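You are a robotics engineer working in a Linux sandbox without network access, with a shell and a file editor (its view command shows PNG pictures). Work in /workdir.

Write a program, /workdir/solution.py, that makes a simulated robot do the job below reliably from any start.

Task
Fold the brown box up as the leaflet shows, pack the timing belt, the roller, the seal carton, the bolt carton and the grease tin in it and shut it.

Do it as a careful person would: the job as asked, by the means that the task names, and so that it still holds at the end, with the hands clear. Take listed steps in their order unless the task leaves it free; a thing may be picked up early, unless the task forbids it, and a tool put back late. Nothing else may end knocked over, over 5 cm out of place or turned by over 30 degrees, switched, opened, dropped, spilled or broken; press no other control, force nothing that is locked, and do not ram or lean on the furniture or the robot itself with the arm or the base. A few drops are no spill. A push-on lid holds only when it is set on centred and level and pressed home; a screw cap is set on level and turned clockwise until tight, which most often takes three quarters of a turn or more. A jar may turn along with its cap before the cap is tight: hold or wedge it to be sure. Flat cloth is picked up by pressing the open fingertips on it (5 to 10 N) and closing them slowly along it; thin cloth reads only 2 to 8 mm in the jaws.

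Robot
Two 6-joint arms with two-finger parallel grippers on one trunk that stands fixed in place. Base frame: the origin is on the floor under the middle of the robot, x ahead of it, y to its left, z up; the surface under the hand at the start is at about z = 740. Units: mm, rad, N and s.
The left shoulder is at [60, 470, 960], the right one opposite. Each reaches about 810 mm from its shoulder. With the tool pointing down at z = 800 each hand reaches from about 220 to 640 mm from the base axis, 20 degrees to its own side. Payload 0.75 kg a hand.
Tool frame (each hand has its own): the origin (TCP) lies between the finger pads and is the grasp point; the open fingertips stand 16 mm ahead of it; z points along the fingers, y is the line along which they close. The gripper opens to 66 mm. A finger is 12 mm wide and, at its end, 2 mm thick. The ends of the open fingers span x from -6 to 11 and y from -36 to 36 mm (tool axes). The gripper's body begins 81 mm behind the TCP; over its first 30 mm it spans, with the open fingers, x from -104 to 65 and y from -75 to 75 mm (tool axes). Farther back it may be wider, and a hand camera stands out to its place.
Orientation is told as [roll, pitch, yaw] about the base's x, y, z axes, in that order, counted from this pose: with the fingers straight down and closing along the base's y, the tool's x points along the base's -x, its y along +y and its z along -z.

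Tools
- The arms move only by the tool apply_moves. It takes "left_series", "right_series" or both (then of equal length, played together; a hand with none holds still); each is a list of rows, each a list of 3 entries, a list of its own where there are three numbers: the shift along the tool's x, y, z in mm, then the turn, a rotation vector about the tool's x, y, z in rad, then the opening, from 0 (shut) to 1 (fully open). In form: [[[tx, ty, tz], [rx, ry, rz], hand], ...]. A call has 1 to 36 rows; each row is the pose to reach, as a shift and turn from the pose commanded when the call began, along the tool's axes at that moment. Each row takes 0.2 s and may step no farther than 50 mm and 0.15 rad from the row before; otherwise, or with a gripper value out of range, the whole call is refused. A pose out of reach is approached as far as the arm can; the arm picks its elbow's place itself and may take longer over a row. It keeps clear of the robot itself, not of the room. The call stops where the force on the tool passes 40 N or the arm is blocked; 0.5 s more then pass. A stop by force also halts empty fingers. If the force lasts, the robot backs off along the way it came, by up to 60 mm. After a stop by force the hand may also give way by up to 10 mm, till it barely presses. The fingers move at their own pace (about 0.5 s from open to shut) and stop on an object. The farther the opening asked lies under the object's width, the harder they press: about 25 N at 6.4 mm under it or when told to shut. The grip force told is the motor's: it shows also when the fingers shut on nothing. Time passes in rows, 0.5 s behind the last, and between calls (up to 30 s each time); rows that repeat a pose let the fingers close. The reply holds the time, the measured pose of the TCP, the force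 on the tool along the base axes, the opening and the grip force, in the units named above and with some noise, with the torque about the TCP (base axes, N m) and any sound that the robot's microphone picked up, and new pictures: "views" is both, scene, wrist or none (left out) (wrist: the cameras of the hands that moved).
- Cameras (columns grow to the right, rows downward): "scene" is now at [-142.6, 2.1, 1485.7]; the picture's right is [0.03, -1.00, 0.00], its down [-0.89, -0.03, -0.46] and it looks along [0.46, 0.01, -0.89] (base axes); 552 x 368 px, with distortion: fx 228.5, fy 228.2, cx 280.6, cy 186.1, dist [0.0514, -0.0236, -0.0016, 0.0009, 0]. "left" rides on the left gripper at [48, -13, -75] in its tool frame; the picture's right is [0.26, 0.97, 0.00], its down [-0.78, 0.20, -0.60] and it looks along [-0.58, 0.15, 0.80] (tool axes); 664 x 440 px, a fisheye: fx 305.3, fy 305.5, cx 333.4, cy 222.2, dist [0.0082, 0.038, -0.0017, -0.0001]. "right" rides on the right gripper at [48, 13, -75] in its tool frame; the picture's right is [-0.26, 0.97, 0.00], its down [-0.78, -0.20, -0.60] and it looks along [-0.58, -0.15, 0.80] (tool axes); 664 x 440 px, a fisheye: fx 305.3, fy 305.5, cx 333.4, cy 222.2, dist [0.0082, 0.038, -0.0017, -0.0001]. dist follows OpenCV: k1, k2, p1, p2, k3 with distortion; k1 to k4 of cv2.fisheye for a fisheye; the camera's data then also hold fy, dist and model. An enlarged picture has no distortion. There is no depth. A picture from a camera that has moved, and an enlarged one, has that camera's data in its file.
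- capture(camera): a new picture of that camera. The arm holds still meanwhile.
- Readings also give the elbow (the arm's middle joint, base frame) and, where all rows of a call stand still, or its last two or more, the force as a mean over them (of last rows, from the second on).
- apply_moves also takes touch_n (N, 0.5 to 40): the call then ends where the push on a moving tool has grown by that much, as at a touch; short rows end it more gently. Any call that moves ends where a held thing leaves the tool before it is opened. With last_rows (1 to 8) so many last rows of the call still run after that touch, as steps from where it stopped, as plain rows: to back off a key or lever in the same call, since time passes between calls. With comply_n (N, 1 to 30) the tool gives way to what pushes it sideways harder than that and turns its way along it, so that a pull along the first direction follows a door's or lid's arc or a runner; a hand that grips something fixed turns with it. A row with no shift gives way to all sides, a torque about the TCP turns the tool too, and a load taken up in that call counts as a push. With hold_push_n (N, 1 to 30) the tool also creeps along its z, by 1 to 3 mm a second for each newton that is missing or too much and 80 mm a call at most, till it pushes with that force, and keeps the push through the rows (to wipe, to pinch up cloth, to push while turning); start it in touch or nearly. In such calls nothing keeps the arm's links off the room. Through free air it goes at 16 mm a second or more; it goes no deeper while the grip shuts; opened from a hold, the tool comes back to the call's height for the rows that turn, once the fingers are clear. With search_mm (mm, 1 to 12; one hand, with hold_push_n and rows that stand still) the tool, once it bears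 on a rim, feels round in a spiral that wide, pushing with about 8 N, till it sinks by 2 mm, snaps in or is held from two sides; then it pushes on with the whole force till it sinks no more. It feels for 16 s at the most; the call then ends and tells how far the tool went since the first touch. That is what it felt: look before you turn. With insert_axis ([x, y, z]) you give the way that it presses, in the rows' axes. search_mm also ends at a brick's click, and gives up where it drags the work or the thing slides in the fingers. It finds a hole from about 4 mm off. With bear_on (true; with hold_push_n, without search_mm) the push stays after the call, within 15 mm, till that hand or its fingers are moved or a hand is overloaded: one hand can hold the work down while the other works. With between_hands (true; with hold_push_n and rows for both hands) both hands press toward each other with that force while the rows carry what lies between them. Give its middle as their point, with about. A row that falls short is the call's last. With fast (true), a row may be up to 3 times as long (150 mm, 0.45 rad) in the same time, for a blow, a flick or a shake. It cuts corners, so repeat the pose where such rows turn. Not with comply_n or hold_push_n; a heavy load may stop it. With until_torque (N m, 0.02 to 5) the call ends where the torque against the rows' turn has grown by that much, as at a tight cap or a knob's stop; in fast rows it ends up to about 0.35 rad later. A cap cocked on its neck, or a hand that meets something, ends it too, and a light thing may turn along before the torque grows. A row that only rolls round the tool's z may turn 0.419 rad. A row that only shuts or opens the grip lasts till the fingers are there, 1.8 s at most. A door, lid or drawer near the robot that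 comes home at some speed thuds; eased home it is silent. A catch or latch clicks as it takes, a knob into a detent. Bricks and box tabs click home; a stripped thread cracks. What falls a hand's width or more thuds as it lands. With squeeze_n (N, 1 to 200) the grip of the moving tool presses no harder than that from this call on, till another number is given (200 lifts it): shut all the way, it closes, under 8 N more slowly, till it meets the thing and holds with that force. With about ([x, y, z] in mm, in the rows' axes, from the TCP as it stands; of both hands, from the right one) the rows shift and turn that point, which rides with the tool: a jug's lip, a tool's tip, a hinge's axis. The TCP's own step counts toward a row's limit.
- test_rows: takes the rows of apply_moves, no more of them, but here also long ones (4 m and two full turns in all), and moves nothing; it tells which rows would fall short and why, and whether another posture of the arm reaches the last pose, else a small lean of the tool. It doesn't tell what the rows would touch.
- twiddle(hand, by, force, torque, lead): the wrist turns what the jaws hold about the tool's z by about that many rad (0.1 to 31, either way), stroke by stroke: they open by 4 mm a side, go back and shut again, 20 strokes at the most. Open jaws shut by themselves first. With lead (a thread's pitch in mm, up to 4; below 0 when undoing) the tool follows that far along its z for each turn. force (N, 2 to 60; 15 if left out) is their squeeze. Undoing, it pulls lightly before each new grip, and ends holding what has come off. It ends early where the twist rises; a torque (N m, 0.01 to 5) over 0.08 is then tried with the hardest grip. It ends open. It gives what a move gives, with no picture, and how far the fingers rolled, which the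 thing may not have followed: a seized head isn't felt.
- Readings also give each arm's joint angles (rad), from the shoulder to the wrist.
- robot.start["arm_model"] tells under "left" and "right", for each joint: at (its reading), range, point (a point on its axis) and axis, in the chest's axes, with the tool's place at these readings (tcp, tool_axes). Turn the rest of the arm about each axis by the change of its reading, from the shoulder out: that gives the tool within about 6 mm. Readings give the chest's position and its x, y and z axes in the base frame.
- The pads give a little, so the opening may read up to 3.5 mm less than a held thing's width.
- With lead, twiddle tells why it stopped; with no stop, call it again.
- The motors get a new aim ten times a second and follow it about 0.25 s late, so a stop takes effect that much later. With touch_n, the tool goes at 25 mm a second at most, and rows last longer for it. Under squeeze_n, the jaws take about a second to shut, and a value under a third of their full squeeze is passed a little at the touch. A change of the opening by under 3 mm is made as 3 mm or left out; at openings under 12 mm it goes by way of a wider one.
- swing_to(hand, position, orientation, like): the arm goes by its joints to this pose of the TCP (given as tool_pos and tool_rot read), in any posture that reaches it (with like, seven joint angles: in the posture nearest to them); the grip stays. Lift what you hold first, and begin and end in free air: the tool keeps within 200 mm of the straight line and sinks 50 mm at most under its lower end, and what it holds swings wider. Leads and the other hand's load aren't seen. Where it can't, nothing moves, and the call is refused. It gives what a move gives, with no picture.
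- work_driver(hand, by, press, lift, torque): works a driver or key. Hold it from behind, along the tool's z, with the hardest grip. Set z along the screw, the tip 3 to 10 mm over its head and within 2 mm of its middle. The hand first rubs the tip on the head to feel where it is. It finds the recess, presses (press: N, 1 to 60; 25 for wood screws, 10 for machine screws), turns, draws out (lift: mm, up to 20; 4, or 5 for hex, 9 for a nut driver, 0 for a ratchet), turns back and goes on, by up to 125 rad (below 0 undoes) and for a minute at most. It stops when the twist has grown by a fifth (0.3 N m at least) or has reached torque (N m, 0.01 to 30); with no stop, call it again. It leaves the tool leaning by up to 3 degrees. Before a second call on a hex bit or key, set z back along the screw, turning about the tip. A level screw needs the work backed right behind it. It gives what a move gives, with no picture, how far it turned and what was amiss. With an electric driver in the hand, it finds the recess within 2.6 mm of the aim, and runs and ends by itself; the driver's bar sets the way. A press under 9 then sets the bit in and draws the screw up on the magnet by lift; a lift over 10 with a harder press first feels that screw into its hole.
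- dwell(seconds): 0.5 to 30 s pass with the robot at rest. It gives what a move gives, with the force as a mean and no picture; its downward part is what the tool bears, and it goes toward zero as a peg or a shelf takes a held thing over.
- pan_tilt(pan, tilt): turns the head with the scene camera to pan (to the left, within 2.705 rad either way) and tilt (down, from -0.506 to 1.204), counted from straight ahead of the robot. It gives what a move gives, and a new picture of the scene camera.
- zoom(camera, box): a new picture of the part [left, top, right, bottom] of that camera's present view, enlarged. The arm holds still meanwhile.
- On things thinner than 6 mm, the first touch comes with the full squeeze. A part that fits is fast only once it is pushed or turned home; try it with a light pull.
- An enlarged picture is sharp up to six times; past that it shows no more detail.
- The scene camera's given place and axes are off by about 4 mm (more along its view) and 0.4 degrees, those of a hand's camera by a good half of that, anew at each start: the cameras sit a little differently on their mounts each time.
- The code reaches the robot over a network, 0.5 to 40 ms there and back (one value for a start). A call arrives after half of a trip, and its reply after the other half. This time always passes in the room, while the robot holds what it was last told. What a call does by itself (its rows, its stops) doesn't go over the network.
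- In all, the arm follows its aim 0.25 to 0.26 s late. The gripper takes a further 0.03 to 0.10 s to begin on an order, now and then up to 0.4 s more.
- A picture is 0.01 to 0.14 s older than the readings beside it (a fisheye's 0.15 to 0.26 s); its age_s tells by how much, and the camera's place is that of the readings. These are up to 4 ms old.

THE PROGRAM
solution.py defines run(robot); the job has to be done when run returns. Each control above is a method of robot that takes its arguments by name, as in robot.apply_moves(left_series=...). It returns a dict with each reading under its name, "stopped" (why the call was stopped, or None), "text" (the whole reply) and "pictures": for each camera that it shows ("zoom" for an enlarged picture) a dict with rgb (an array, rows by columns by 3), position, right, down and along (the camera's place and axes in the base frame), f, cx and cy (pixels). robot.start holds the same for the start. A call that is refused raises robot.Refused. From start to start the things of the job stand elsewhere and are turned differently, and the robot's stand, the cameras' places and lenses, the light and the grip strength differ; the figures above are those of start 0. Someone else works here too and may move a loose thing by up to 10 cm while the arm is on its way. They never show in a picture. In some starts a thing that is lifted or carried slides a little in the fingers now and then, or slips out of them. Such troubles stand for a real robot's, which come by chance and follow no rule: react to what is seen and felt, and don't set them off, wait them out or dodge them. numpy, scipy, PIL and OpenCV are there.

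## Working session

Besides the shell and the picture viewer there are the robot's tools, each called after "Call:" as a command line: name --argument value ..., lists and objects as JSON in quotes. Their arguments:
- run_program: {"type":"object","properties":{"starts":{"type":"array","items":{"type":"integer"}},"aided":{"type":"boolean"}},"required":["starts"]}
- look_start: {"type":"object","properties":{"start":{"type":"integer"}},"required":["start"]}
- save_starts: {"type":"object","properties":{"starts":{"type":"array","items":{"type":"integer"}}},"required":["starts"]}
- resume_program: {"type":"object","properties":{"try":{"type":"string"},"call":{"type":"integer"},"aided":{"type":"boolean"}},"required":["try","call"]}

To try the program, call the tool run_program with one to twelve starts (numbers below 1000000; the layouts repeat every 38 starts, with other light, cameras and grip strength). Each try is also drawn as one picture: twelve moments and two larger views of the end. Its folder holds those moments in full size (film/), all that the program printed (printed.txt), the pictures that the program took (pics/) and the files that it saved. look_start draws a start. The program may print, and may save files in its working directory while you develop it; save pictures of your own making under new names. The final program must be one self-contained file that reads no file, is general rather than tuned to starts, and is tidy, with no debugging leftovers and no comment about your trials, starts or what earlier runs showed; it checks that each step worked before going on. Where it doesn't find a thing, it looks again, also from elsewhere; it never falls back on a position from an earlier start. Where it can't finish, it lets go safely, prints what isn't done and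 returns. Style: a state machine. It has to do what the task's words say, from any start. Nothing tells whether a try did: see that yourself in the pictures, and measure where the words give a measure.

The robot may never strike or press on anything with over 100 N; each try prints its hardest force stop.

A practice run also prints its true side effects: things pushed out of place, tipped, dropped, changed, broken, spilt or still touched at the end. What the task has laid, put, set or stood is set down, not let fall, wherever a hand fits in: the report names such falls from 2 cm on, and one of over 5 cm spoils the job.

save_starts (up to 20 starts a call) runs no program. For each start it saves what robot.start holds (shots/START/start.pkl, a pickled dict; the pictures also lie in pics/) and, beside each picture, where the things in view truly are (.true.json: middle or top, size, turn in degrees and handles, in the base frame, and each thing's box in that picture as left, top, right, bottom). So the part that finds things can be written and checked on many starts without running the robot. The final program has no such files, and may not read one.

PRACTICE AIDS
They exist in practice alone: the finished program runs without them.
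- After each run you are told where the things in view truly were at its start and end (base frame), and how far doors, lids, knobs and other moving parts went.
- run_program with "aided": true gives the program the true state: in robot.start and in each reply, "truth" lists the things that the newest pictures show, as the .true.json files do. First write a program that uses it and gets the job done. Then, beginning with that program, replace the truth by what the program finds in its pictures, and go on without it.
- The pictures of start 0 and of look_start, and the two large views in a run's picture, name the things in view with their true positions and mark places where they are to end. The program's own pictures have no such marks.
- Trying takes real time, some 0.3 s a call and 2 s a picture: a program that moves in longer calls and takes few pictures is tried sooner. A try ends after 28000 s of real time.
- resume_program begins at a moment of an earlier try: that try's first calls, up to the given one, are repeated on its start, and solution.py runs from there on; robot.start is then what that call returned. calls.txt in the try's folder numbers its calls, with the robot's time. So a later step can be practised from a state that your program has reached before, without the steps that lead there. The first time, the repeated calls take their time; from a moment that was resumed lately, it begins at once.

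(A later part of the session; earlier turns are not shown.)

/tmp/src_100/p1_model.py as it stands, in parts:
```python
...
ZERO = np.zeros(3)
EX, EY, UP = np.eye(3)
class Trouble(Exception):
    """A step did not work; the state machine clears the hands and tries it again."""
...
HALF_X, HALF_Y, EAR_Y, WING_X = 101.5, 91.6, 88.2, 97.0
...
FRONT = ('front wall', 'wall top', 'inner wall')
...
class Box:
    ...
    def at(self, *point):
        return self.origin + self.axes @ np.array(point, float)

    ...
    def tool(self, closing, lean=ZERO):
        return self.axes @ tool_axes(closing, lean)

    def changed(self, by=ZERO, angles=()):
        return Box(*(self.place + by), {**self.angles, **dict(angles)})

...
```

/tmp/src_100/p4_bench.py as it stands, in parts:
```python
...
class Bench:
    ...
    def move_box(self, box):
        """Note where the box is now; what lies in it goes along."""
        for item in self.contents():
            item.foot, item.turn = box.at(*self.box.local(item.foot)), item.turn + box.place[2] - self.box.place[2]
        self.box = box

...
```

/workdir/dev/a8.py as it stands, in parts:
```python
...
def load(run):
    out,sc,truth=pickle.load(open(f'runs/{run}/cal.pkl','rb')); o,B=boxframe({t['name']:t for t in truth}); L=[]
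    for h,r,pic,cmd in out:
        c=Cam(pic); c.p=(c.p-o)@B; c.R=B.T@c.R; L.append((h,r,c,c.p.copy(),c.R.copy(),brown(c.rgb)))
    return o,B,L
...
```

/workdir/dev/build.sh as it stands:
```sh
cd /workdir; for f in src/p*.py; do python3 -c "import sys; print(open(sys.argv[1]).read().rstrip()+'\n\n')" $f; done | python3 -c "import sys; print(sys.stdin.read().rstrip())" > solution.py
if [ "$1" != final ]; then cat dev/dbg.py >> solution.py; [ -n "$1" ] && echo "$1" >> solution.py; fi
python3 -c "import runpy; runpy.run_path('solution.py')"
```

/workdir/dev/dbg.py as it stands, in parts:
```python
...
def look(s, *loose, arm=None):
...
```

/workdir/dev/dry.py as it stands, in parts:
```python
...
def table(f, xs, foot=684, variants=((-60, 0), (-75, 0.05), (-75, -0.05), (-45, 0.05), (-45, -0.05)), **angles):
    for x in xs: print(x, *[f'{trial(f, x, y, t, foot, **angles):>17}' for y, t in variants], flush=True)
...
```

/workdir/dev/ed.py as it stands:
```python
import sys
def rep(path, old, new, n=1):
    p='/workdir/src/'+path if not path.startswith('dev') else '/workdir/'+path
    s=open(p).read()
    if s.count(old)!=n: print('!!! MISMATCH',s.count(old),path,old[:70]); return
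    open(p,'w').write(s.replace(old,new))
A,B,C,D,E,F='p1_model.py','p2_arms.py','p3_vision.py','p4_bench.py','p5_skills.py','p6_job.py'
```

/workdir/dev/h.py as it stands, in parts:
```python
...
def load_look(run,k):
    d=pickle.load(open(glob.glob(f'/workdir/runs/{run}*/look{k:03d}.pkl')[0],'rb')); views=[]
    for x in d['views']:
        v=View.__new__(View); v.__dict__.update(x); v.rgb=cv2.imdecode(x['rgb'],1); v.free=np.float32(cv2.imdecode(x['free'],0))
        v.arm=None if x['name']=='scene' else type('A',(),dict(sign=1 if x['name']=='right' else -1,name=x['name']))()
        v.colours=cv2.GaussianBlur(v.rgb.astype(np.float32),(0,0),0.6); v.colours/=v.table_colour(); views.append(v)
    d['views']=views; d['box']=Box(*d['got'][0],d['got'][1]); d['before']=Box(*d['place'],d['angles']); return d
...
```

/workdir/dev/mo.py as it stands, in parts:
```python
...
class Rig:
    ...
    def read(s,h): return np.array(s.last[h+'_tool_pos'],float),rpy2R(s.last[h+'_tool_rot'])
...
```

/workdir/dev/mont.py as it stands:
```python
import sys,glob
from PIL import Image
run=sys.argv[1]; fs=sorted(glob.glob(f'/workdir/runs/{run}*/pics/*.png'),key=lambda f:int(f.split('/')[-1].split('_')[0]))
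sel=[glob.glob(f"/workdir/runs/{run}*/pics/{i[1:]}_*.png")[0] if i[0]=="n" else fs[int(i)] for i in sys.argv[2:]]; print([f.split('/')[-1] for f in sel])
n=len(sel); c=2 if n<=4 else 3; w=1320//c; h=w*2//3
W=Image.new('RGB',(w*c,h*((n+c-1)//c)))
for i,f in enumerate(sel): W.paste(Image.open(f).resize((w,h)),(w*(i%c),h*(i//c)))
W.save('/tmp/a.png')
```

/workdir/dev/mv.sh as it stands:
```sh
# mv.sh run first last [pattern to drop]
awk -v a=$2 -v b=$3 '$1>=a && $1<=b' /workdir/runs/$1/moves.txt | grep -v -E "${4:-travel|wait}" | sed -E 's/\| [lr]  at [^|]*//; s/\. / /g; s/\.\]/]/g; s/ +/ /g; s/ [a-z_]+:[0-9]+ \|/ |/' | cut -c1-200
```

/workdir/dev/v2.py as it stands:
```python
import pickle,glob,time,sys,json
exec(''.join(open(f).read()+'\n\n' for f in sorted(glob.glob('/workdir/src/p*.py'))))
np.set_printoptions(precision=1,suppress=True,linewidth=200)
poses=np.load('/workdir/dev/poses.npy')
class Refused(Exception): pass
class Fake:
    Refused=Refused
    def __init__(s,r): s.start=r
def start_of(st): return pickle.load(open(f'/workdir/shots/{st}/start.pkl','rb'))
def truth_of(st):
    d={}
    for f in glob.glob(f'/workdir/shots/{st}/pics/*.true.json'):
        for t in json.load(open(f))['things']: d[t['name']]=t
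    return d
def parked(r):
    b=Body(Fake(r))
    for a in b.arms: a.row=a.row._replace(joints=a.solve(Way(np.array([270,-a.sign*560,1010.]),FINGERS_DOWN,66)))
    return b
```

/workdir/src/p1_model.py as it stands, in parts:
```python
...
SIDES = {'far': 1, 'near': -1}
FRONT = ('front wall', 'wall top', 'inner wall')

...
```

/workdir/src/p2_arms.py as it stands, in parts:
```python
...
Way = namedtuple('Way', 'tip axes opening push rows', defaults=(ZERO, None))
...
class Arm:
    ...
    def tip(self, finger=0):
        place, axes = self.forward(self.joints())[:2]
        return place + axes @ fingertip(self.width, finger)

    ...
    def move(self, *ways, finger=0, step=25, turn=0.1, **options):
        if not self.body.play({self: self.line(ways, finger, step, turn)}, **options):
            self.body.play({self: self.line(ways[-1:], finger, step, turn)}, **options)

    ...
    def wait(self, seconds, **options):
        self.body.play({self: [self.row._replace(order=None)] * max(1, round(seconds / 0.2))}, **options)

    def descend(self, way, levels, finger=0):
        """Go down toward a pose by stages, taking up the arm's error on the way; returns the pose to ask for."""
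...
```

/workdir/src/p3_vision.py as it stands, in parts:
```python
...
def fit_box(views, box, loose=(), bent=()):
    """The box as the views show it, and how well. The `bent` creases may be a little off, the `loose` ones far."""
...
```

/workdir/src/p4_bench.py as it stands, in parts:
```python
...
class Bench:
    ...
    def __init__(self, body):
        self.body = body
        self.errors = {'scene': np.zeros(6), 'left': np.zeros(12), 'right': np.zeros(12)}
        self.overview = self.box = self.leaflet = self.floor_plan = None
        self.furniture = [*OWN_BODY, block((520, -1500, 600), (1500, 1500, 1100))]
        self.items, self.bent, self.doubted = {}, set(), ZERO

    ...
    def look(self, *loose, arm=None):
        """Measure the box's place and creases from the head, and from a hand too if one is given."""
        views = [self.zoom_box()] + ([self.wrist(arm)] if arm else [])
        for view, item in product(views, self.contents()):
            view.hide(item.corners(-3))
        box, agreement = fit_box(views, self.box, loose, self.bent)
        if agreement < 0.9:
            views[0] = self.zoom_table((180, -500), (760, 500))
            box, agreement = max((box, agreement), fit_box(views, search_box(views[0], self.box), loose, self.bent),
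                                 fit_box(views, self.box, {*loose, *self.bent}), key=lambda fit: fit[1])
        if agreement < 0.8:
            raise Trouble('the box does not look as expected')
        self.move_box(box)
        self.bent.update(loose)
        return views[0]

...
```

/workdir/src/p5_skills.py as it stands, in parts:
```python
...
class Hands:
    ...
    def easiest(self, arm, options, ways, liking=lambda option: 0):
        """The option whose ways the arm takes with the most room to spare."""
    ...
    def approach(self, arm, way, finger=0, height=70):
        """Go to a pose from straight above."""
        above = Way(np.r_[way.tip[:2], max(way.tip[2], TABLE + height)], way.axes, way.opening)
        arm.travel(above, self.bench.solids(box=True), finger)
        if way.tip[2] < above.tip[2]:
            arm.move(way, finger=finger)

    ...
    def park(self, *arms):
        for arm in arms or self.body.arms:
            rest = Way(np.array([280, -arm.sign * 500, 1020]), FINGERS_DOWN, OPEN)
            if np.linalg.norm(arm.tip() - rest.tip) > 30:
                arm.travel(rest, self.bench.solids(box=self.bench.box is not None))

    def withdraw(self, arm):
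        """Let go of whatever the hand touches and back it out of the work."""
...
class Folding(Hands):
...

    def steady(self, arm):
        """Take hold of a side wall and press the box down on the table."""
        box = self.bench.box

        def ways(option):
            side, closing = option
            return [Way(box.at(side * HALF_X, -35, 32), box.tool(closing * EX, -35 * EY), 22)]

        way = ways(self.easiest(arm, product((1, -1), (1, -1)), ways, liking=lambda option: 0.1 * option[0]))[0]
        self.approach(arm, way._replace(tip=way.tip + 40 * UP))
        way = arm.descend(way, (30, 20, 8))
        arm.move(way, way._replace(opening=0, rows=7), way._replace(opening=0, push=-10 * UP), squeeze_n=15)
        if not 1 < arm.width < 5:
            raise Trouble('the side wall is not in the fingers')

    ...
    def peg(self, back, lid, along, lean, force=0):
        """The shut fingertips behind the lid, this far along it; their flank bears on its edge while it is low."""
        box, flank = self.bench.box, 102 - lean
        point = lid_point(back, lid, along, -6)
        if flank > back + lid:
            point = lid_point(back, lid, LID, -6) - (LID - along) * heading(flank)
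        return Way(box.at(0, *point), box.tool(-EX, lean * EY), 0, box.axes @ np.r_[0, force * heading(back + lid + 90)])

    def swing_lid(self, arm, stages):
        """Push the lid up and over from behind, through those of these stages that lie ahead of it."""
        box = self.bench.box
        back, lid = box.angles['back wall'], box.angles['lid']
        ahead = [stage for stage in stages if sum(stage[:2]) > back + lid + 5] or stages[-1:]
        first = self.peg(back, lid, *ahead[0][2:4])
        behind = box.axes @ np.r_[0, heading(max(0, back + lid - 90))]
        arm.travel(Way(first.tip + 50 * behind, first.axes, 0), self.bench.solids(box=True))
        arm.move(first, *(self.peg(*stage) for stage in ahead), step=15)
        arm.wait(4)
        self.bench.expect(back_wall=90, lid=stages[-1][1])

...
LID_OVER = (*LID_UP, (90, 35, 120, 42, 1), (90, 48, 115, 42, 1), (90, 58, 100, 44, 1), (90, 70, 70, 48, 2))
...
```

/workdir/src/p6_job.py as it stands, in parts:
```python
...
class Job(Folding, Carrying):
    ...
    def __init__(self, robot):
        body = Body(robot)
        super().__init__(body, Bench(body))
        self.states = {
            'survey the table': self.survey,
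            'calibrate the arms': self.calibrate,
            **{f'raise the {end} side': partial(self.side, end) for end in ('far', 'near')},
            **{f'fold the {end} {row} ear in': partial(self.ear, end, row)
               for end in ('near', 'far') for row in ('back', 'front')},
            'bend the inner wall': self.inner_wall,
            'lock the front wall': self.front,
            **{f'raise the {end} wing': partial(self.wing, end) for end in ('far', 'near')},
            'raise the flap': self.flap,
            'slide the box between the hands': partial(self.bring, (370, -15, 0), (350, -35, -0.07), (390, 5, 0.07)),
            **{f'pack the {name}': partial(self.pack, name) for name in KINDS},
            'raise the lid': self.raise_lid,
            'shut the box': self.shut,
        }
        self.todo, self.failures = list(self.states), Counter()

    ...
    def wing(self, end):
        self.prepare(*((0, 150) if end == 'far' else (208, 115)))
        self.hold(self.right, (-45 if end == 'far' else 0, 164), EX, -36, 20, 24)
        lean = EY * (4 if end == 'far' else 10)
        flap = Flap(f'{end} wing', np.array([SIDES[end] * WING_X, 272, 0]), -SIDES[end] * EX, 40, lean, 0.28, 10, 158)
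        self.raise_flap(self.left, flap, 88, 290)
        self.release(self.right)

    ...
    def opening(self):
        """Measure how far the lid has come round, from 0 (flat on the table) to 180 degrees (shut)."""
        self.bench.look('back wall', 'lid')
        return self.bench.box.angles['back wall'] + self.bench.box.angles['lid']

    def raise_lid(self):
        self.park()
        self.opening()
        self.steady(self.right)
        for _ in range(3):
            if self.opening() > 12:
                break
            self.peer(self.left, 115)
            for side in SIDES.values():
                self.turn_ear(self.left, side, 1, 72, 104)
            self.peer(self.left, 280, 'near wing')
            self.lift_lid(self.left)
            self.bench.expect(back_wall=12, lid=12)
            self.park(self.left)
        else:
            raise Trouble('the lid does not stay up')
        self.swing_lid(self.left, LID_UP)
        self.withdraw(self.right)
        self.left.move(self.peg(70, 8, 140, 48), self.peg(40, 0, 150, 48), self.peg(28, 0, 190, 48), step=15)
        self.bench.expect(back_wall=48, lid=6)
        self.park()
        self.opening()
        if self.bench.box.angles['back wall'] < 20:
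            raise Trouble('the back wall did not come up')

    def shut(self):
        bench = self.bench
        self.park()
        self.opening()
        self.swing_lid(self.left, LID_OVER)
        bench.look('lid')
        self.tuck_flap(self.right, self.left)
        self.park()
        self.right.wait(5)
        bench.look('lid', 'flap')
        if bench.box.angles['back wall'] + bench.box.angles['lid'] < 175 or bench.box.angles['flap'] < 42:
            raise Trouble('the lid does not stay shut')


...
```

View /workdir/runs/121_start25/film.png

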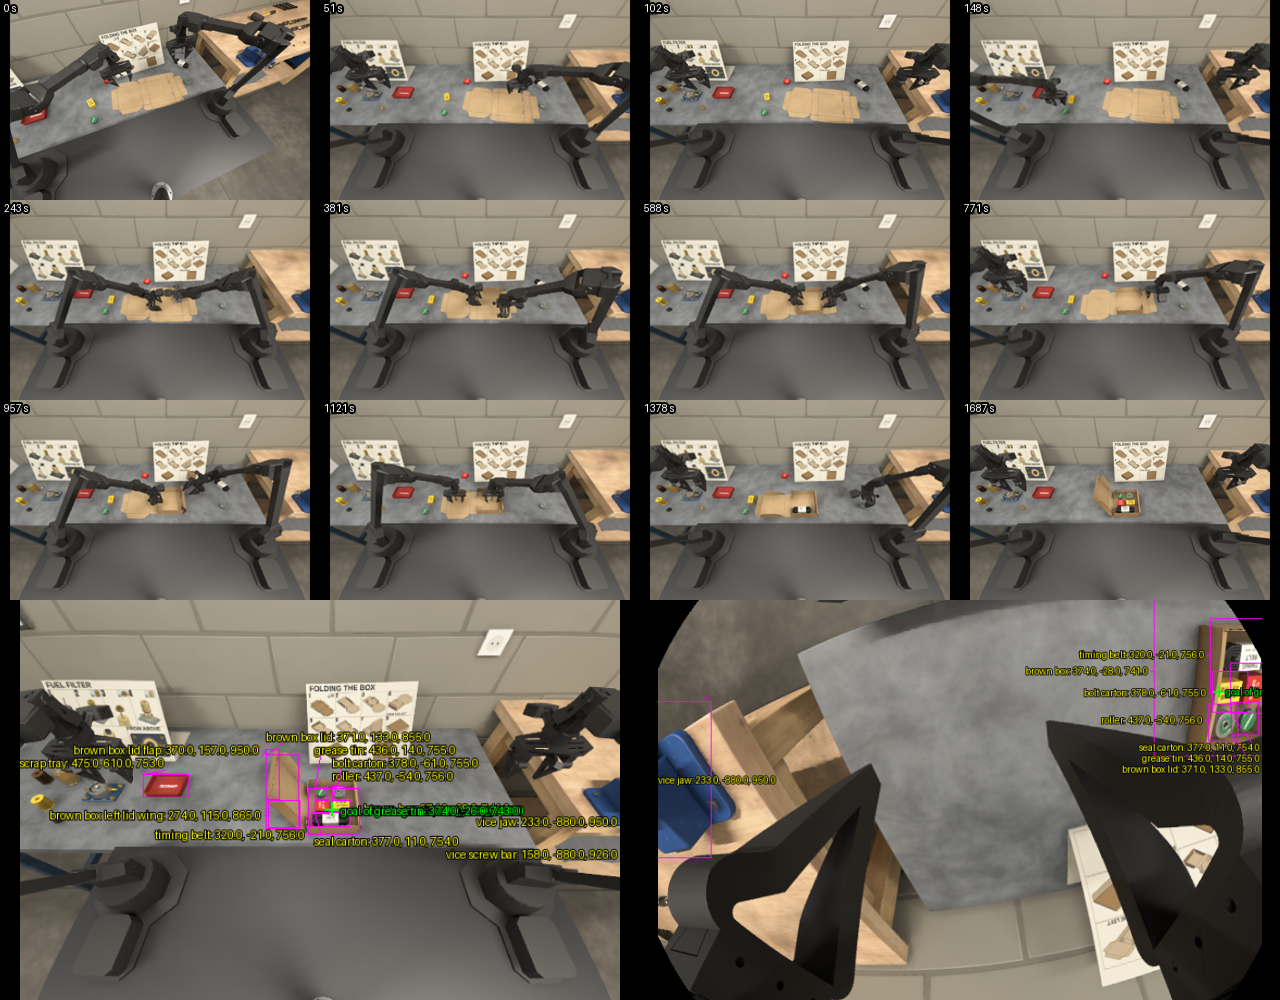

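```bash
cd /workdir; sed -n '/^TABLE/,/^def unit/p;/^Panel/,/^Kind = /p' src/p1_model.py | head -130; sh dev/mv.sh 121_start25 866 879 xx | cut -c1-200; python3 dev/mont.py 121_start25 n943 n967 n968 n939
```

```text
TABLE = 740.0
ZERO = np.zeros(3)
EX, EY, UP = np.eye(3)


class Trouble(Exception):
    """A step did not work; the state machine clears the hands and tries it again."""


# ------------------------------------------------------------------------------------------- geometry

def unit(v):
Panel = namedtuple('Panel', 'parent hinge axis corners')


def make_panels():
    """The blank lying flat, parents first. A positive angle lifts a panel toward its parent's inner face."""
    panels = {}

    def add(name, parent, hinge, away, outline):
        corners = np.array([(x, y, z) for z in (0, CARD) for x, y in outline], float)
        panels[name] = Panel(parent, np.r_[hinge, CARD / 2], np.cross(away, UP), corners)

    def across(*half):
        return [(s * x, y) for x, y in half for s in (1, -1)]

    add('floor', None, (0, 0), EX, across((HALF_X, -HALF_Y), (HALF_X, HALF_Y)))
    add('front wall', 'floor', (0, -HALF_Y), -EY, across((103, -HALF_Y), (103, -139.7)))
    add('wall top', 'front wall', (0, -139.7), -EY, across((99, -139.7), (99, -146.4)))
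    add('inner wall', 'wall top', (0, -146.4), -EY, across((98.7, -146.4), (95.8, -192.3)))
    add('back wall', 'floor', (0, HALF_Y), EY, across((HALF_X, HALF_Y), (HALF_X, 139.7)))
    add('lid', 'back wall', (0, 139.7), EY, across((WING_X, 139.7), (WING_X, 312.7)))
    add('flap', 'lid', (0, 312.7), EY, across((93, 312.7), (81, 352.7)))
    for end, s in SIDES.items():
        def mirrored(*outline):
            return [(s * x, y) for x, y in outline]

        add(f'{end} tab', 'inner wall', (0, -192.3), -EY,
            mirrored((38.5, -192.3), (40.5, -195.3), (71.5, -195.3), (73.5, -192.3)))
        add(f'{end} side', 'floor', (s * HALF_X, 0), s * EX,
            mirrored((HALF_X, -EAR_Y), (149.6, -EAR_Y), (149.6, EAR_Y), (HALF_X, EAR_Y)))
        add(f'{end} front ear', f'{end} side', (0, -EAR_Y), -EY,
            mirrored((104.5, -EAR_Y), (104.5, -148.2), (137.5, -148.2), (147.6, -128.2), (147.6, -EAR_Y)))
        add(f'{end} back ear', f'{end} side', (0, EAR_Y), EY,
            mirrored((104.5, EAR_Y), (104.5, 143.2), (138, 143.2), (147.6, 123.2), (147.6, EAR_Y)))
        add(f'{end} wing', 'lid', (s * WING_X, 0), s * EX,
            mirrored((WING_X, 146), (104, 147.5), (113, 153), (122, 163), (130, 175.5), (137, 189), (137, 290.5),
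                     (WING_X, 306)))
    return panels


PANELS = make_panels()


def spring_back(angle):
    """Where a crease comes to rest after it was bent this far."""
    return max(0.0, 0.65 * (angle - 15))


def spring(angle, farthest=0.0):
    """How far (rad) a crease at `angle` is strained, once it has been bent as far as `farthest`."""
    return max(0.0, np.radians(angle - max(0.0, 0.68 * (max(farthest, angle) - 15))))


class Box:
    """Where the box stands and how each crease is bent."""

    def __init__(self, x, y, turn, angles=None):
        self.place = np.array([x, y, turn], float)
        self.angles = dict(angles or dict.fromkeys(PANELS, 0.0))

    @property
    def axes(self):
        return yaw(self.place[2])

    @property
    def origin(self):
        return np.r_[self.place[:2], TABLE]

    def at(self, *point):
        return self.origin + self.axes @ np.array(point, float)

    def local(self, point):
        return (point - self.origin) @ self.axes

    def tool(self, closing, lean=ZERO):
        return self.axes @ tool_axes(closing, lean)

    def changed(self, by=ZERO, angles=()):
        return Box(*(self.place + by), {**self.angles, **dict(angles)})

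    def frames(self):
        """For each panel the turn and shift that take its flat coordinates to the base frame."""
        frames = {None: (self.axes, self.origin)}
        for name, panel in PANELS.items():
            axes, shift = frames[panel.parent]
            bend = rotation(panel.axis * np.radians(self.angles[name]))
            frames[name] = axes @ bend, shift + axes @ (panel.hinge - bend @ panel.hinge)
        del frames[None]
        return frames

    def corners(self):
        return [PANELS[name].corners @ axes.T + shift for name, (axes, shift) in self.frames().items()]

    def solids(self):
        return [block(PANELS[name].corners.min(0), PANELS[name].corners.max(0), *frame)
                for name, frame in self.frames().items()]


# size: length, width, height; slot: its place in the box; closing: the box axis along which it is held there
Kind = namedtuple('Kind', 'size shape slot closing')
867 travel:508 swing_lid:1476 | l* at [378 317 55] err [ 0.2 -0.3 2.5] push [0 0 0] F [ 1 -1 2] w 0.0/0 g 23 
868 swing_lid:1477 | l* at [377 50 178] err [-2.3 2.1 -0.3] push [-0 -1 -0] F [-2 3 -0] w 0.0/0 g 23 
869 wait:511 swing_lid:1478 | l* at [377 50 178] err [-1 1.4 -0 ] push [-0 -1 -0] F [-2 2 0] w 0.0/0 g 23 
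870 withdraw:1131 | r* at [ 277 -100 90] err [1.3 3.7 4.6] push [0 0 0] F [ 2 3 -2] w 14.1/14 g 0 # fw=89 wt=92 iw=87 l=14 flap=52 fwg=88 ns=90 nfe=90 nw=89
871 | l* at [378 279 114] err [-0.1 -0.3 1.9] push [0 0 0] F [ 0 -1 1] w 0.0/0 g 23 # fw=89 wt=92 iw=87 l=4 flap=52 fwg=88 ns=90 nfe=90 nw=89
872 travel:508 park:1120 | l* at [280 500 280] err [-0.2 0.6 3.5] push [0 0 0] F [-0 0 -2] w 65.9/66 g 0 # fw=89 wt=92 iw=87 bw=38 fs=91 ffe=90 ns=90 nfe=90 nbe=89
873 travel:508 park:1120 | r* at [ 280 -500 280] err [ 1.4 2.8 -1.2] push [0 0 0] F [ 1 0 -1] w 65.9/66 g 0 # l=4 flap=52 fwg=88 nw=89
875 | r* at [ 280 -500 280] err [ 1.4 2.8 -0.9] push [0 0 0] F [ 1 -0 -1] w 65.9/66 g 0 # l=4 flap=52 fwg=88 nw=89
877 travel:508 swing_lid:1476 | l* at [378 276 125] err [-0.1 0.5 1.4] push [0 0 0] F [0 0 2] w 0.0/0 g 25 # bw=38 l=4 flap=52 fs=91 fbe=88 fwg=88 ns=90 nbe=89 nw=89
878 swing_lid:1477 | l* at [377 7 79] err [ 9.1 -10.8 44.1] push [-0 -1 -2] F [-4 7 29] w 0.0/0 g 25 # wt=92 bw=91 l=41 flap=52 fs=91 fbe=92 fwg=86 nbe=91 nw=89
879 wait:511 swing_lid:1478 | l* at [377 7 79] err [10.6 -7.4 38.5] push [-0 -1 -2] F [-2 6 29] w 0.0/0 g 25 # bw=91 l=42 flap=52 fs=89 fbe=98 fwg=79 ns=90 nbe=97 nw=89
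['943_zoom.png', '967_zoom.png', '968_zoom.png', '939_zoom.png']
```

View /tmp/a.png

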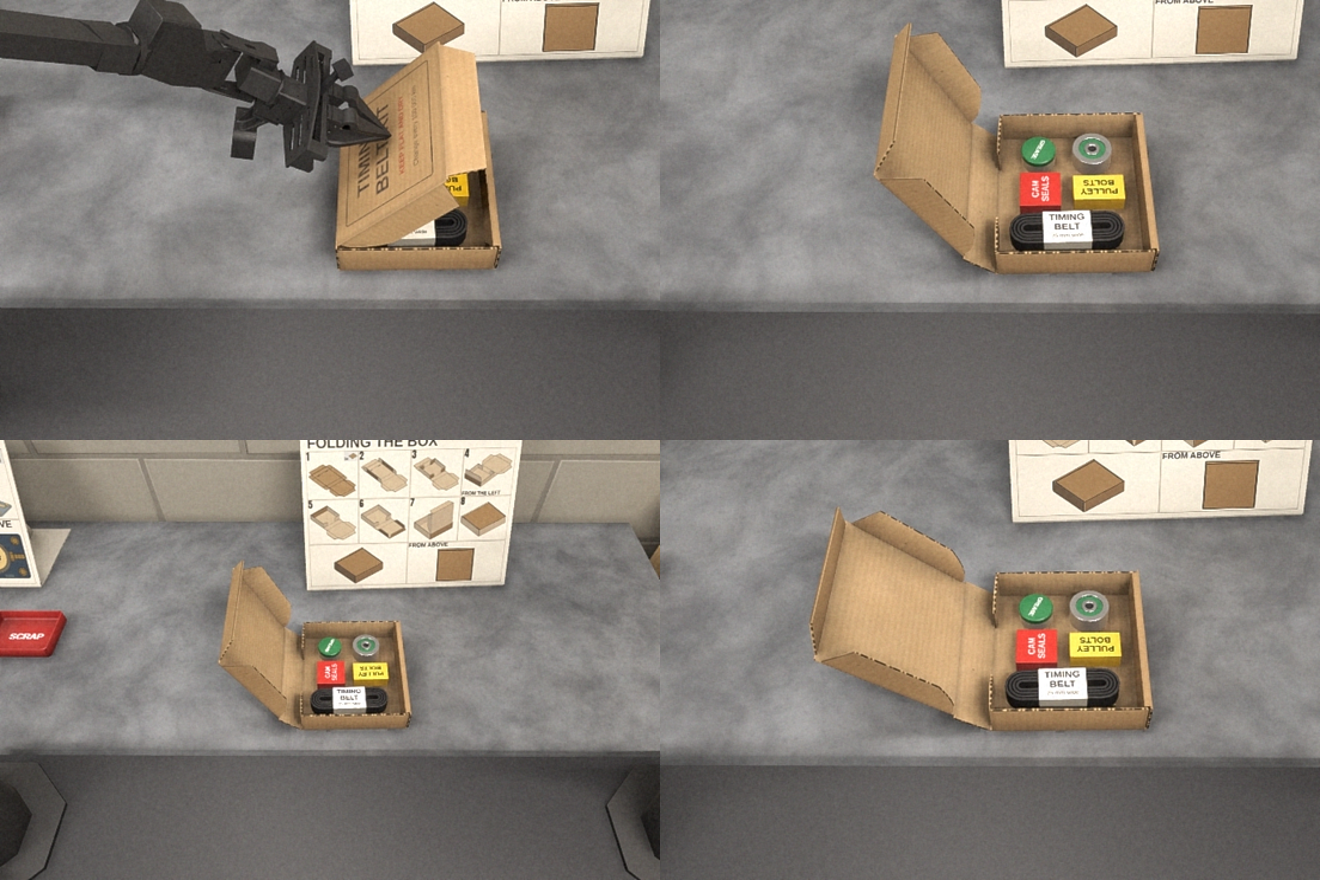

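```bash
cd /workdir; sed -n 1,66p dev/dbg.py | cut -c1-220
```

```text
# ======== debug add-on
import pickle as _pk, glob as _gl, time as _tm, sys as _sys
np.set_printoptions(precision=1, suppress=True, linewidth=200)
_SEEN = {}; _N = [0]; _LOOKS = []; _JOB = []
STOP_AT = None
def _tn(n):
    n = n.replace('near', 'left').replace('far', 'right').replace('wing', 'lid wing')
    return 'brown box ' + ('lid flap' if n == 'flap' else n)
def _short(n): return ''.join(w[0] for w in n.split()) if n not in ('flap','far wing') else {'flap':'flap','far wing':'fwg'}[n]
class _R:
    def __init__(s, r): s.r = r; s.start = r.start; s.Refused = r.Refused; s.now = {}; s.clock = r.start['clock']; s.note(r.start)
    def note(s, rep):
        s.now = {t['name']: t for t in rep.get('truth', [])}; _SEEN.update(s.now); s.clock = rep.get('clock', s.clock)
    def __getattr__(s, k):
        def call(**kw):
            rep = getattr(s.r, k)(**kw); _N[0] += 1; s.note(rep)
            if k == 'apply_moves' and globals().get('FILM') and _N[0] >= FILM: s.note(s.r.zoom(camera='scene', box=[130, 90, 400, 290])); _N[0] += 1
            if k == 'apply_moves':
                for l in rep['text'].split('\n'):
                    if l.startswith(('stopped', 'heard')) or 'out of reach' in l: print(f'   NOTE[{_N[0]}]', l.replace('; the commanded pose is now the measured one','').replace(' (the readings are from after the stop)',
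            return rep
        return call
def _where():
    f = _sys._getframe(); out = []
    while f:
        if f.f_code.co_name not in ('_where','call','play','_play','move','run','attempt','_attempt','<module>','_run_code','_run_module_as_main','_w'): out.append(f'{f.f_code.co_name}:{f.f_lineno}')
        f = f.f_back
    return ' '.join(out[:3])
def _true_box(now):
    if 'brown box' not in now: return None
    c = now['brown box']; A = [(0, 0)]; P = [c['centre'][:2]]
    for n, p in (('left side', (-101.5, 0)), ('right side', (101.5, 0)), ('front wall', (0, -91.6)), ('back wall', (0, 91.6))):
        if 'brown box ' + n in now: A.append(p); P.append(now['brown box ' + n]['pivot'][:2])
    A = np.array(A, float); P = np.array(P, float); a = A - A.mean(0); p = P - P.mean(0); y0 = np.radians(c['yaw'])
    y = np.arctan2((a[:, 0] * p[:, 1] - a[:, 1] * p[:, 0]).sum() + 3000 * np.sin(y0), (a * p).sum() + 3000 * np.cos(y0))
    return np.r_[P.mean(0) - yaw(y)[:2, :2] @ A.mean(0), y]
def _angs(names=None):
    now = _JOB[0].body.robot.now
    return ' '.join(f"{_short(n)}={now[_tn(n)]['now']:.0f}" for n in (names or PANELS) if _tn(n) in now and 'now' in now[_tn(n)] and (names or abs(now[_tn(n)]['now']) > 1.5))
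_fit = fit_box; _LAST = {}
def fit_box(views, box, loose=(), bent=()):
    out = _fit(views, box, loose, bent); _LAST.update(views=views, box=box, loose=tuple(loose), bent=tuple(bent), q=out[1]); return out
_look = Bench.look; _vinit = View.__init__
def _vi(s, picture, *a):
    _vinit(s, picture, *a); s.rgb = picture['rgb']; s.gain = None
View.__init__ = _vi
def look(s, *loose, arm=None):
    before = s.box
    try: return _look(s, *loose, arm=arm)
    finally:
        r = s.body.robot; tb = _true_box(_SEEN); b = s.box; k = len(_LOOKS); _LOOKS.append(0)
        tr = {n: _SEEN[_tn(n)]['now'] for n in PANELS if 'now' in _SEEN.get(_tn(n), {})}
        show = [n for n in PANELS if n in loose or abs(b.angles[n] - tr.get(n, b.angles[n])) > 6]
        print(f'  look{k}[{_N[0]}] {arm.name[0] if arm else "s"} q={_LAST["q"]:.2f} at', b.place * (1, 1, 57.3), 'err', None if tb is None else (b.place - tb) * (1, 1, 57.3),
              *[f'{_short(n)}={b.angles[n]:.0f}/{tr.get(n, np.nan):.0f}' for n in show])
        V = [dict(name=v.name, rgb=cv2.imencode('.png', v.rgb)[1], place=v.place, axes=v.axes, focal=v.focal, centre=v.centre, lens=v.lens, free=cv2.imencode('.png', np.uint8(v.free))[1]) for v in _LAST['views']]
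        _pk.dump(dict(views=V, place=before.place, angles=before.angles, loose=loose, bent=_LAST['bent'], true=(tb, tr), got=(b.place, b.angles)), open(f'look{k:03d}.pkl', 'wb'))
Bench.look = look
_spot = Bench.spot
def spot(s, view, names=KINDS, *a):
    found = _spot(s, view, names, *a)
    if len(names) == 1:
        n = list(names)[0]; t = _SEEN.get(n)
        print(f'  spot {view.name[0]} {n}', *((s.items[n].foot, None if t is None else np.r_[s.items[n].foot[:2] - t['centre'][:2], (np.degrees(s.items[n].turn) - t['yaw'] + 45) % 90 - 45]) if found else ('MISSING', t an
```

```bash
cd /workdir; cat > dev/lidstat.py <<'EOF'
import sys,glob,pickle,re
for run in sorted(glob.glob('/workdir/runs/'+sys.argv[1])):
    txt=open(run+'/printed.txt').read()
    out=[]
    for st in ('raise the far wing','pack the timing belt','shut the box'):
        m=re.search(r'== '+st+r'.*?look(\d+)\[',txt,re.S)
        if m:
            tr=pickle.load(open(f'{run}/look{int(m.group(1)):03d}.pkl','rb'))['true'][1]
            out.append(' '.join(f'{tr.get(n,0):.1f}' for n in ('far side','far wing','near side','near wing')))
    print(run.split('/')[-1],*out,sep=' | ')
EOF
python3 dev/lidstat.py '1[12][14]_*'
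```

```text
111_start14
114_start1 | 90.5 0.3 90.4 0.3 | 90.3 89.2 90.2 91.2 | 90.3 89.1 89.5 89.5
114_start10 | 90.0 0.2 90.0 0.3 | 89.9 88.4 89.8 92.2 | 89.8 88.4 89.5 89.8
114_start11 | 89.8 0.2 89.9 0.2 | 89.6 90.8 89.8 92.1 | 89.5 90.7 89.5 90.1
114_start13 | 90.0 0.3 90.0 0.4 | 89.8 88.8 89.8 88.5 | 89.7 88.7 90.3 88.6
114_start14 | 90.3 0.2 88.9 0.3 | 90.0 93.5 88.7 90.6 | 89.9 93.4 89.1 89.4
114_start15
114_start16 | 89.8 0.5 89.8 0.3 | 89.6 89.5 89.6 92.2 | 89.6 89.4 89.6 89.5
114_start18 | 90.2 0.3 89.8 0.4 | 90.0 93.7 89.6 96.2 | 89.9 93.6 89.6 89.5
114_start4 | 90.0 0.2 89.9 0.3 | 89.9 87.8 89.7 92.3 | 89.8 87.8 89.6 89.8
114_start7 | 89.9 0.3 90.1 0.3 | 89.7 92.2 90.3 91.0 | 89.6 92.1 90.8 88.6
114_start8 | 90.1 0.2 90.3 0.4 | 89.9 88.0 90.0 94.2 | 89.8 88.0 89.8 89.4
114_start9 | 91.2 0.2 89.3 0.4
121_start13 | 90.5 0.6 90.5 0.2 | 90.3 85.5 90.2 91.8 | 90.2 85.4 90.5 88.6
121_start17 | 91.0 0.5 90.2 0.3 | 90.5 86.5 89.8 91.9 | 90.5 86.4 89.5 87.7
121_start20 | 90.2 0.3 90.1 0.3 | 90.0 91.0 89.9 92.5 | 89.9 91.0 89.5 89.4
121_start21 | 90.4 0.3 90.3 0.4 | 90.2 89.9 90.1 93.0 | 90.1 89.8 89.5 89.9
121_start22 | 90.2 0.4 90.1 0.3 | 90.0 87.1 89.9 89.6 | 90.0 87.1 90.1 89.3
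121_start23 | 90.3 0.3 89.9 0.4 | 90.1 89.5 89.7 91.7 | 90.1 89.4 89.6 88.7
121_start24 | 90.4 0.2 90.3 0.3 | 90.2 86.3 90.1 93.0 | 90.2 86.3 89.5 89.5
121_start25 | 91.5 0.6 91.6 0.6 | 91.3 87.8 91.4 88.7 | 91.3 87.7 89.7 88.8
121_start8 | 90.4 0.1 90.3 0.2 | 90.2 92.8 90.1 94.4 | 90.2 92.8 89.9 89.8
121_start9 | 90.0 0.3 90.0 0.3 | 89.7 91.4 89.8 90.0 | 89.6 91.3 89.5 88.7
```

```bash
cd /workdir; sed -n '/^def search_box/,/^def fit_cameras/p' src/p3_vision.py; grep -h "swing_lid:1477 | l" runs/121_*/moves.txt runs/114_*/moves.txt | sed -E 's/.*(at \[[^]]*\] err \[[^]]*\]).*(F \[[^]]*\]).*/\1 \2/' | awk 'NR%2==0' | head -24; grep -h -A3 "tuck_flap\[" runs/121_*/printed.txt runs/114_*/printed.txt | grep look | cut -c1-130
```

```text
def search_box(view, box):
    """The place where the box, bent as it is, best fits the card in a wide view."""
    patch, best = box_patch(view, box, 320, 4), []
    for turn in np.radians(np.arange(-48, 49, 4)):
        turned = box.changed((0, 0, turn - box.place[2]))
        cover = patch.cover(turned.corners())
        shape = 1.5 * np.float32(cover) - 0.5 * cv2.dilate(cover, np.ones((9, 9)))
        anchor = np.int32((box.place[:2] - patch.ground[0, 0, :2]) / 4)
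        scores = cv2.filter2D(patch.votes, -1, shape, anchor=tuple(anchor[::-1].tolist()), borderType=cv2.BORDER_CONSTANT)
        cell = np.unravel_index(scores.argmax(), scores.shape)
        best.append((scores.max(), turned.changed(np.r_[(cell - anchor) * 4, 0])))
    return max(best, key=lambda entry: entry[0])[1]


def fit_box(views, box, loose=(), bent=()):
    """The box as the views show it, and how well. The `bent` creases may be a little off, the `loose` ones far."""
    patches, expected = [box_patch(view, box, 70, 2) for view in views], box.angles

    def score(trial):
        corners = trial.corners()
        return (sum(patch.score(corners) for patch in patches)
                - 0.05 * sum((trial.angles[name] - expected[name]) ** 2 for name in loose))

    if set(FRONT) <= set(loose):
        shapes = product(range(0, 91, 10), range(0, 91, 18), range(0, 91, 15))
        box = max((box.changed(angles=zip(FRONT, shape)) for shape in shapes), key=score)
    for _ in range(2):
        for name in loose:
            angles = np.arange(-48 if 'ear' in name else 0, 113, 4)
            box = max((box.changed(angles={name: angle}) for angle in angles), key=score)
        box = box.changed(climb(lambda by: score(box.changed(by)), ZERO, (4, 4, 0.02)))
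    names = [name for name in PANELS if name in loose or name in bent]
    spread = np.r_[5, 5, 0.02, [8 if name in loose else 1.5 for name in names]]

    def varied(x):
        return box.changed(x[:3], {name: box.angles[name] + by for name, by in zip(names, x[3:])})

    change = np.zeros(len(spread))
    for reach in (8, 5, 3):
        edges = [view.edges(varied(change), reach) for view in views]
        change = estimate(lambda x: misfit(varied(x), views, edges), spread, reach / 4, change)
    box = varied(change)
    return box, patches[0].agreement(box.corners())[0]


def fit_cameras(views, box):
  look82[926] s q=0.98 at [377.9 -21.9   0.2] err [3.5 4.1 0.9] l=92/93 flap=88/86 nw=95/89
  look99[1092] s q=0.96 at [375.1 -23.5   0.3] err [1.3 5.1 0.9] l=88/93 flap=88/87
  look81[910] s q=0.97 at [379.9 -24.4   1.1] err [-1.7 -1.4 -0.1] l=92/93 flap=62/87
  look79[880] s q=0.98 at [378.5 -23.7   0.5] err [ 3.1 -4.1 -0.4] l=93/93 flap=62/87 nbe=96/89
  look78[880] s q=0.98 at [375.8 -18.4   0.2] err [-1.6 -0.8 -0.1] l=90/93 flap=88/87
  look84[924] s q=0.97 at [379.3 -21.4   0.4] err [-2.3 -1.  -0.4] l=92/93 flap=62/87
  look81[888] s q=0.96 at [380.4 -22.9   0.5] err [0.8 2.1 0.5] l=89/93 flap=68/87
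  look83[905] s q=0.73 at [381.3 -36.   -0.2] err [ 7.1 -8.4 -1.5] bw=90/53 l=87/21 flap=69/58 fwg=88/78
  look80[877] s q=0.98 at [378.3 -16.1   0. ] err [-4.5 -2.7  0.3] l=93/93 flap=62/87 nw=97/90
  look88[998] s q=0.98 at [381.7 -15.7  -0.2] err [-6.1  0.3 -0. ] l=93/93 flap=62/86
  look80[860] s q=0.97 at [378.1 -19.8   0.2] err [-0.3 -4.  -0.4] l=88/93 flap=88/87 fbe=83/89
  look79[884] s q=0.96 at [375.  -21.7  -0.1] err [-0.6  0.1  0.3] l=97/93 flap=54/87
  look82[886] s q=0.98 at [375.  -19.6   0.5] err [-0.6  1.4  0.7] l=92/93 flap=62/87 fbe=83/89
  look102[1064] s q=0.98 at [377.  -22.1  -0.1] err [3.2 4.1 1.1] l=93/93 flap=62/86
  look85[955] s q=0.98 at [380.  -21.1   0.9] err [-1.4 -5.1 -0.1] wt=90/81 iw=90/98 l=92/91 flap=62/89
  look87[911] s q=0.97 at [375.4 -24.9  -0.5] err [-4.   2.1  0.5] l=92/93 flap=62/87 fbe=83/89
  look103[1112] s q=0.97 at [377.7 -20.9  -0.7] err [-0.1  7.7  1.2] l=90/93 flap=67/87
  look83[912] s q=0.98 at [374.7 -21.7  -0.2] err [-7.3 -1.7 -0.1] l=92/93 flap=62/87 nbe=83/89
  look91[1011] s q=0.97 at [378.  -20.3  -0.6] err [-3.2  2.7  0.7] l=93/93 flap=62/87 fbe=83/89
  look118[1263] s q=0.97 at [375.  -18.3  -0.2] err [-4.8 -2.5  0.5] l=93/93 flap=62/87 nw=97/89
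```

```bash
cd /workdir; cat > /tmp/e.py <<'EOF'
exec(open('/workdir/dev/ed.py').read())
rep(C, """    if set(FRONT) <= set(loose):
        shapes = product(range(0, 91, 10), range(0, 91, 18), range(0, 91, 15))
        box = max((box.changed(angles=zip(FRONT, shape)) for shape in shapes), key=score)
""", """    for chain, steps in (FRONT, (10, 18, 15)), (BACK, (10, 10)):
        if set(chain) <= set(loose):
            shapes = product(*(range(0, 91, step) for step in steps))
            box = max((box.changed(angles=zip(chain, shape)) for shape in shapes), key=score)
""")
s=open('src/'+A).read(); print([l for l in s.split('\n') if l.startswith(('FRONT','SIDES'))])
rep(A, "FRONT = ('front wall', 'wall top', 'inner wall')", "FRONT, BACK = ('front wall', 'wall top', 'inner wall'), ('back wall', 'lid')")
rep(D, """        self.items, self.bent, self.doubted = {}, set(), ZERO""", """        self.items, self.bent, self.doubted, self.agreement = {}, set(), ZERO, 0""")
rep(D, """        self.move_box(box)
        self.bent.update(loose)""", """        self.move_box(box)
        self.agreement = agreement
        self.bent.update(loose)""")
rep(E, '''    def steady(self, arm):
        """Take hold of a side wall and press the box down on the table."""
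        box = self.bench.box

        def ways(option):
            side, closing = option
            return [Way(box.at(side * HALF_X, -35, 32), box.tool(closing * EX, -35 * EY), 22)]

        way = ways(self.easiest(arm, product((1, -1), (1, -1)), ways, liking=lambda option: 0.1 * option[0]))[0]
        self.approach(arm, way._replace(tip=way.tip + 40 * UP))
        way = arm.descend(way, (30, 20, 8))
        arm.move(way, way._replace(opening=0, rows=7), way._replace(opening=0, push=-10 * UP), squeeze_n=15)
''', '''    def steady(self, arm, side):
        """Take hold of a side wall, press the box down on the table and draw the wall out to make room for its wing."""
        box = self.bench.box

        def ways(closing):
            return [Way(box.at(side * HALF_X, -35, 32), box.tool(closing * EX, -35 * EY), 22)]

        way = ways(self.easiest(arm, (1, -1), ways))[0]
        self.approach(arm, way._replace(tip=way.tip + 40 * UP))
        way = arm.descend(way, (30, 20, 8))
        arm.move(way, way._replace(opening=0, rows=7), way._replace(opening=0, push=-10 * UP),
                 way._replace(opening=0, push=box.axes @ (5 * side, 0, -10), rows=3), squeeze_n=15)
''')
rep(E, """        arm.move(first, *(self.peg(*stage) for stage in ahead), step=15)
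        arm.wait(4)
""", """        arm.move(first, step=15)
        for way in (self.peg(*stage) for stage in ahead):
            arm.move(way, step=15)
            if np.linalg.norm(arm.tip() - way.tip) > 14:
                raise Trouble('the lid is stuck')
        arm.wait(4)
""")
rep(F, """        self.bench.look('back wall', 'lid')
        return self.bench.box.angles['back wall'] + self.bench.box.angles['lid']
""", """        self.bench.look(*BACK)
        return sum(map(self.bench.box.angles.get, BACK))

    def spread_walls(self):
        \"\"\"Set both side walls upright; the right hand ends holding the near one.\"\"\"
        self.steady(self.right, 1)
        self.withdraw(self.right)
        self.bench.look()
        self.steady(self.right, -1)
""")
rep(F, """        self.opening()
        self.steady(self.right)
""", """        self.opening()
        self.spread_walls()
""")
rep(F, """        self.opening()
        self.swing_lid(self.left, LID_OVER)
""", """        self.opening()
        if self.failures['shut the box'] and bench.box.angles['lid'] < 40:
            self.spread_walls()
            self.withdraw(self.right)
            self.park()
        self.swing_lid(self.left, LID_OVER)
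""")
rep(F, "        if bench.box.angles['back wall'] + bench.box.angles['lid'] < 175 or bench.box.angles['flap'] < 42:", "        if bench.agreement < 0.93 or sum(map(bench.box.angles.get, BACK)) < 175 or bench.box.angles['flap'] < 42:")
rep(F, "(370, -15, 0), (350, -35, -0.07), (390, 5, 0.07)", "(367, -15, 0), (350, -35, -0.07), (384, 5, 0.07)")
EOF
python3 /tmp/e.py; sh dev/build.sh "MAX_FAIL=3"; cat > /tmp/t.py <<'EOF'
exec(open('/workdir/dev/h.py').read())
for run,k in (('121_start25',83),('121_start25',82),('121_start25',80),('121_start25',79),('121_start25',75),('121_start24',81),('121_start20',81),('121_start8',80)):
    d=load_look(run,k); b,q=fit_box(d['views'],d['before'],BACK,d['bent']); print(run,k,round(q,2),[(round(b.angles[n]),d['true'][1][n]) for n in BACK], b.place-d['got'][0])
EOF
python3 /tmp/t.py
```

```text
["SIDES = {'far': 1, 'near': -1}", "FRONT = ('front wall', 'wall top', 'inner wall')"]
121_start25 83 0.75 [(45, 52.8), (22, 20.7)] [ 0.5 -0.2  0. ]
121_start25 82 0.97 [(91, 90.8), (42, 41.7)] [-0.  0.  0.]
121_start25 80 0.99 [(39, 38.4), (4, 4.4)] [-0.  0.  0.]
121_start25 79 0.99 [(19, 18.0), (2, 7.1)] [-0.1 -0.1  0. ]
121_start25 75 0.99 [(1, 0.0), (-1, -0.0)] [-0. -0. -0.]
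121_start24 81 0.97 [(88, 87.4), (92, 92.8)] [ 0.  -0.1 -0. ]
121_start20 81 0.97 [(88, 87.4), (92, 92.8)] [-0.  -0.1  0. ]
121_start8 80 0.98 [(88, 87.4), (91, 92.9)] [ 0.  -0.1 -0. ]
```

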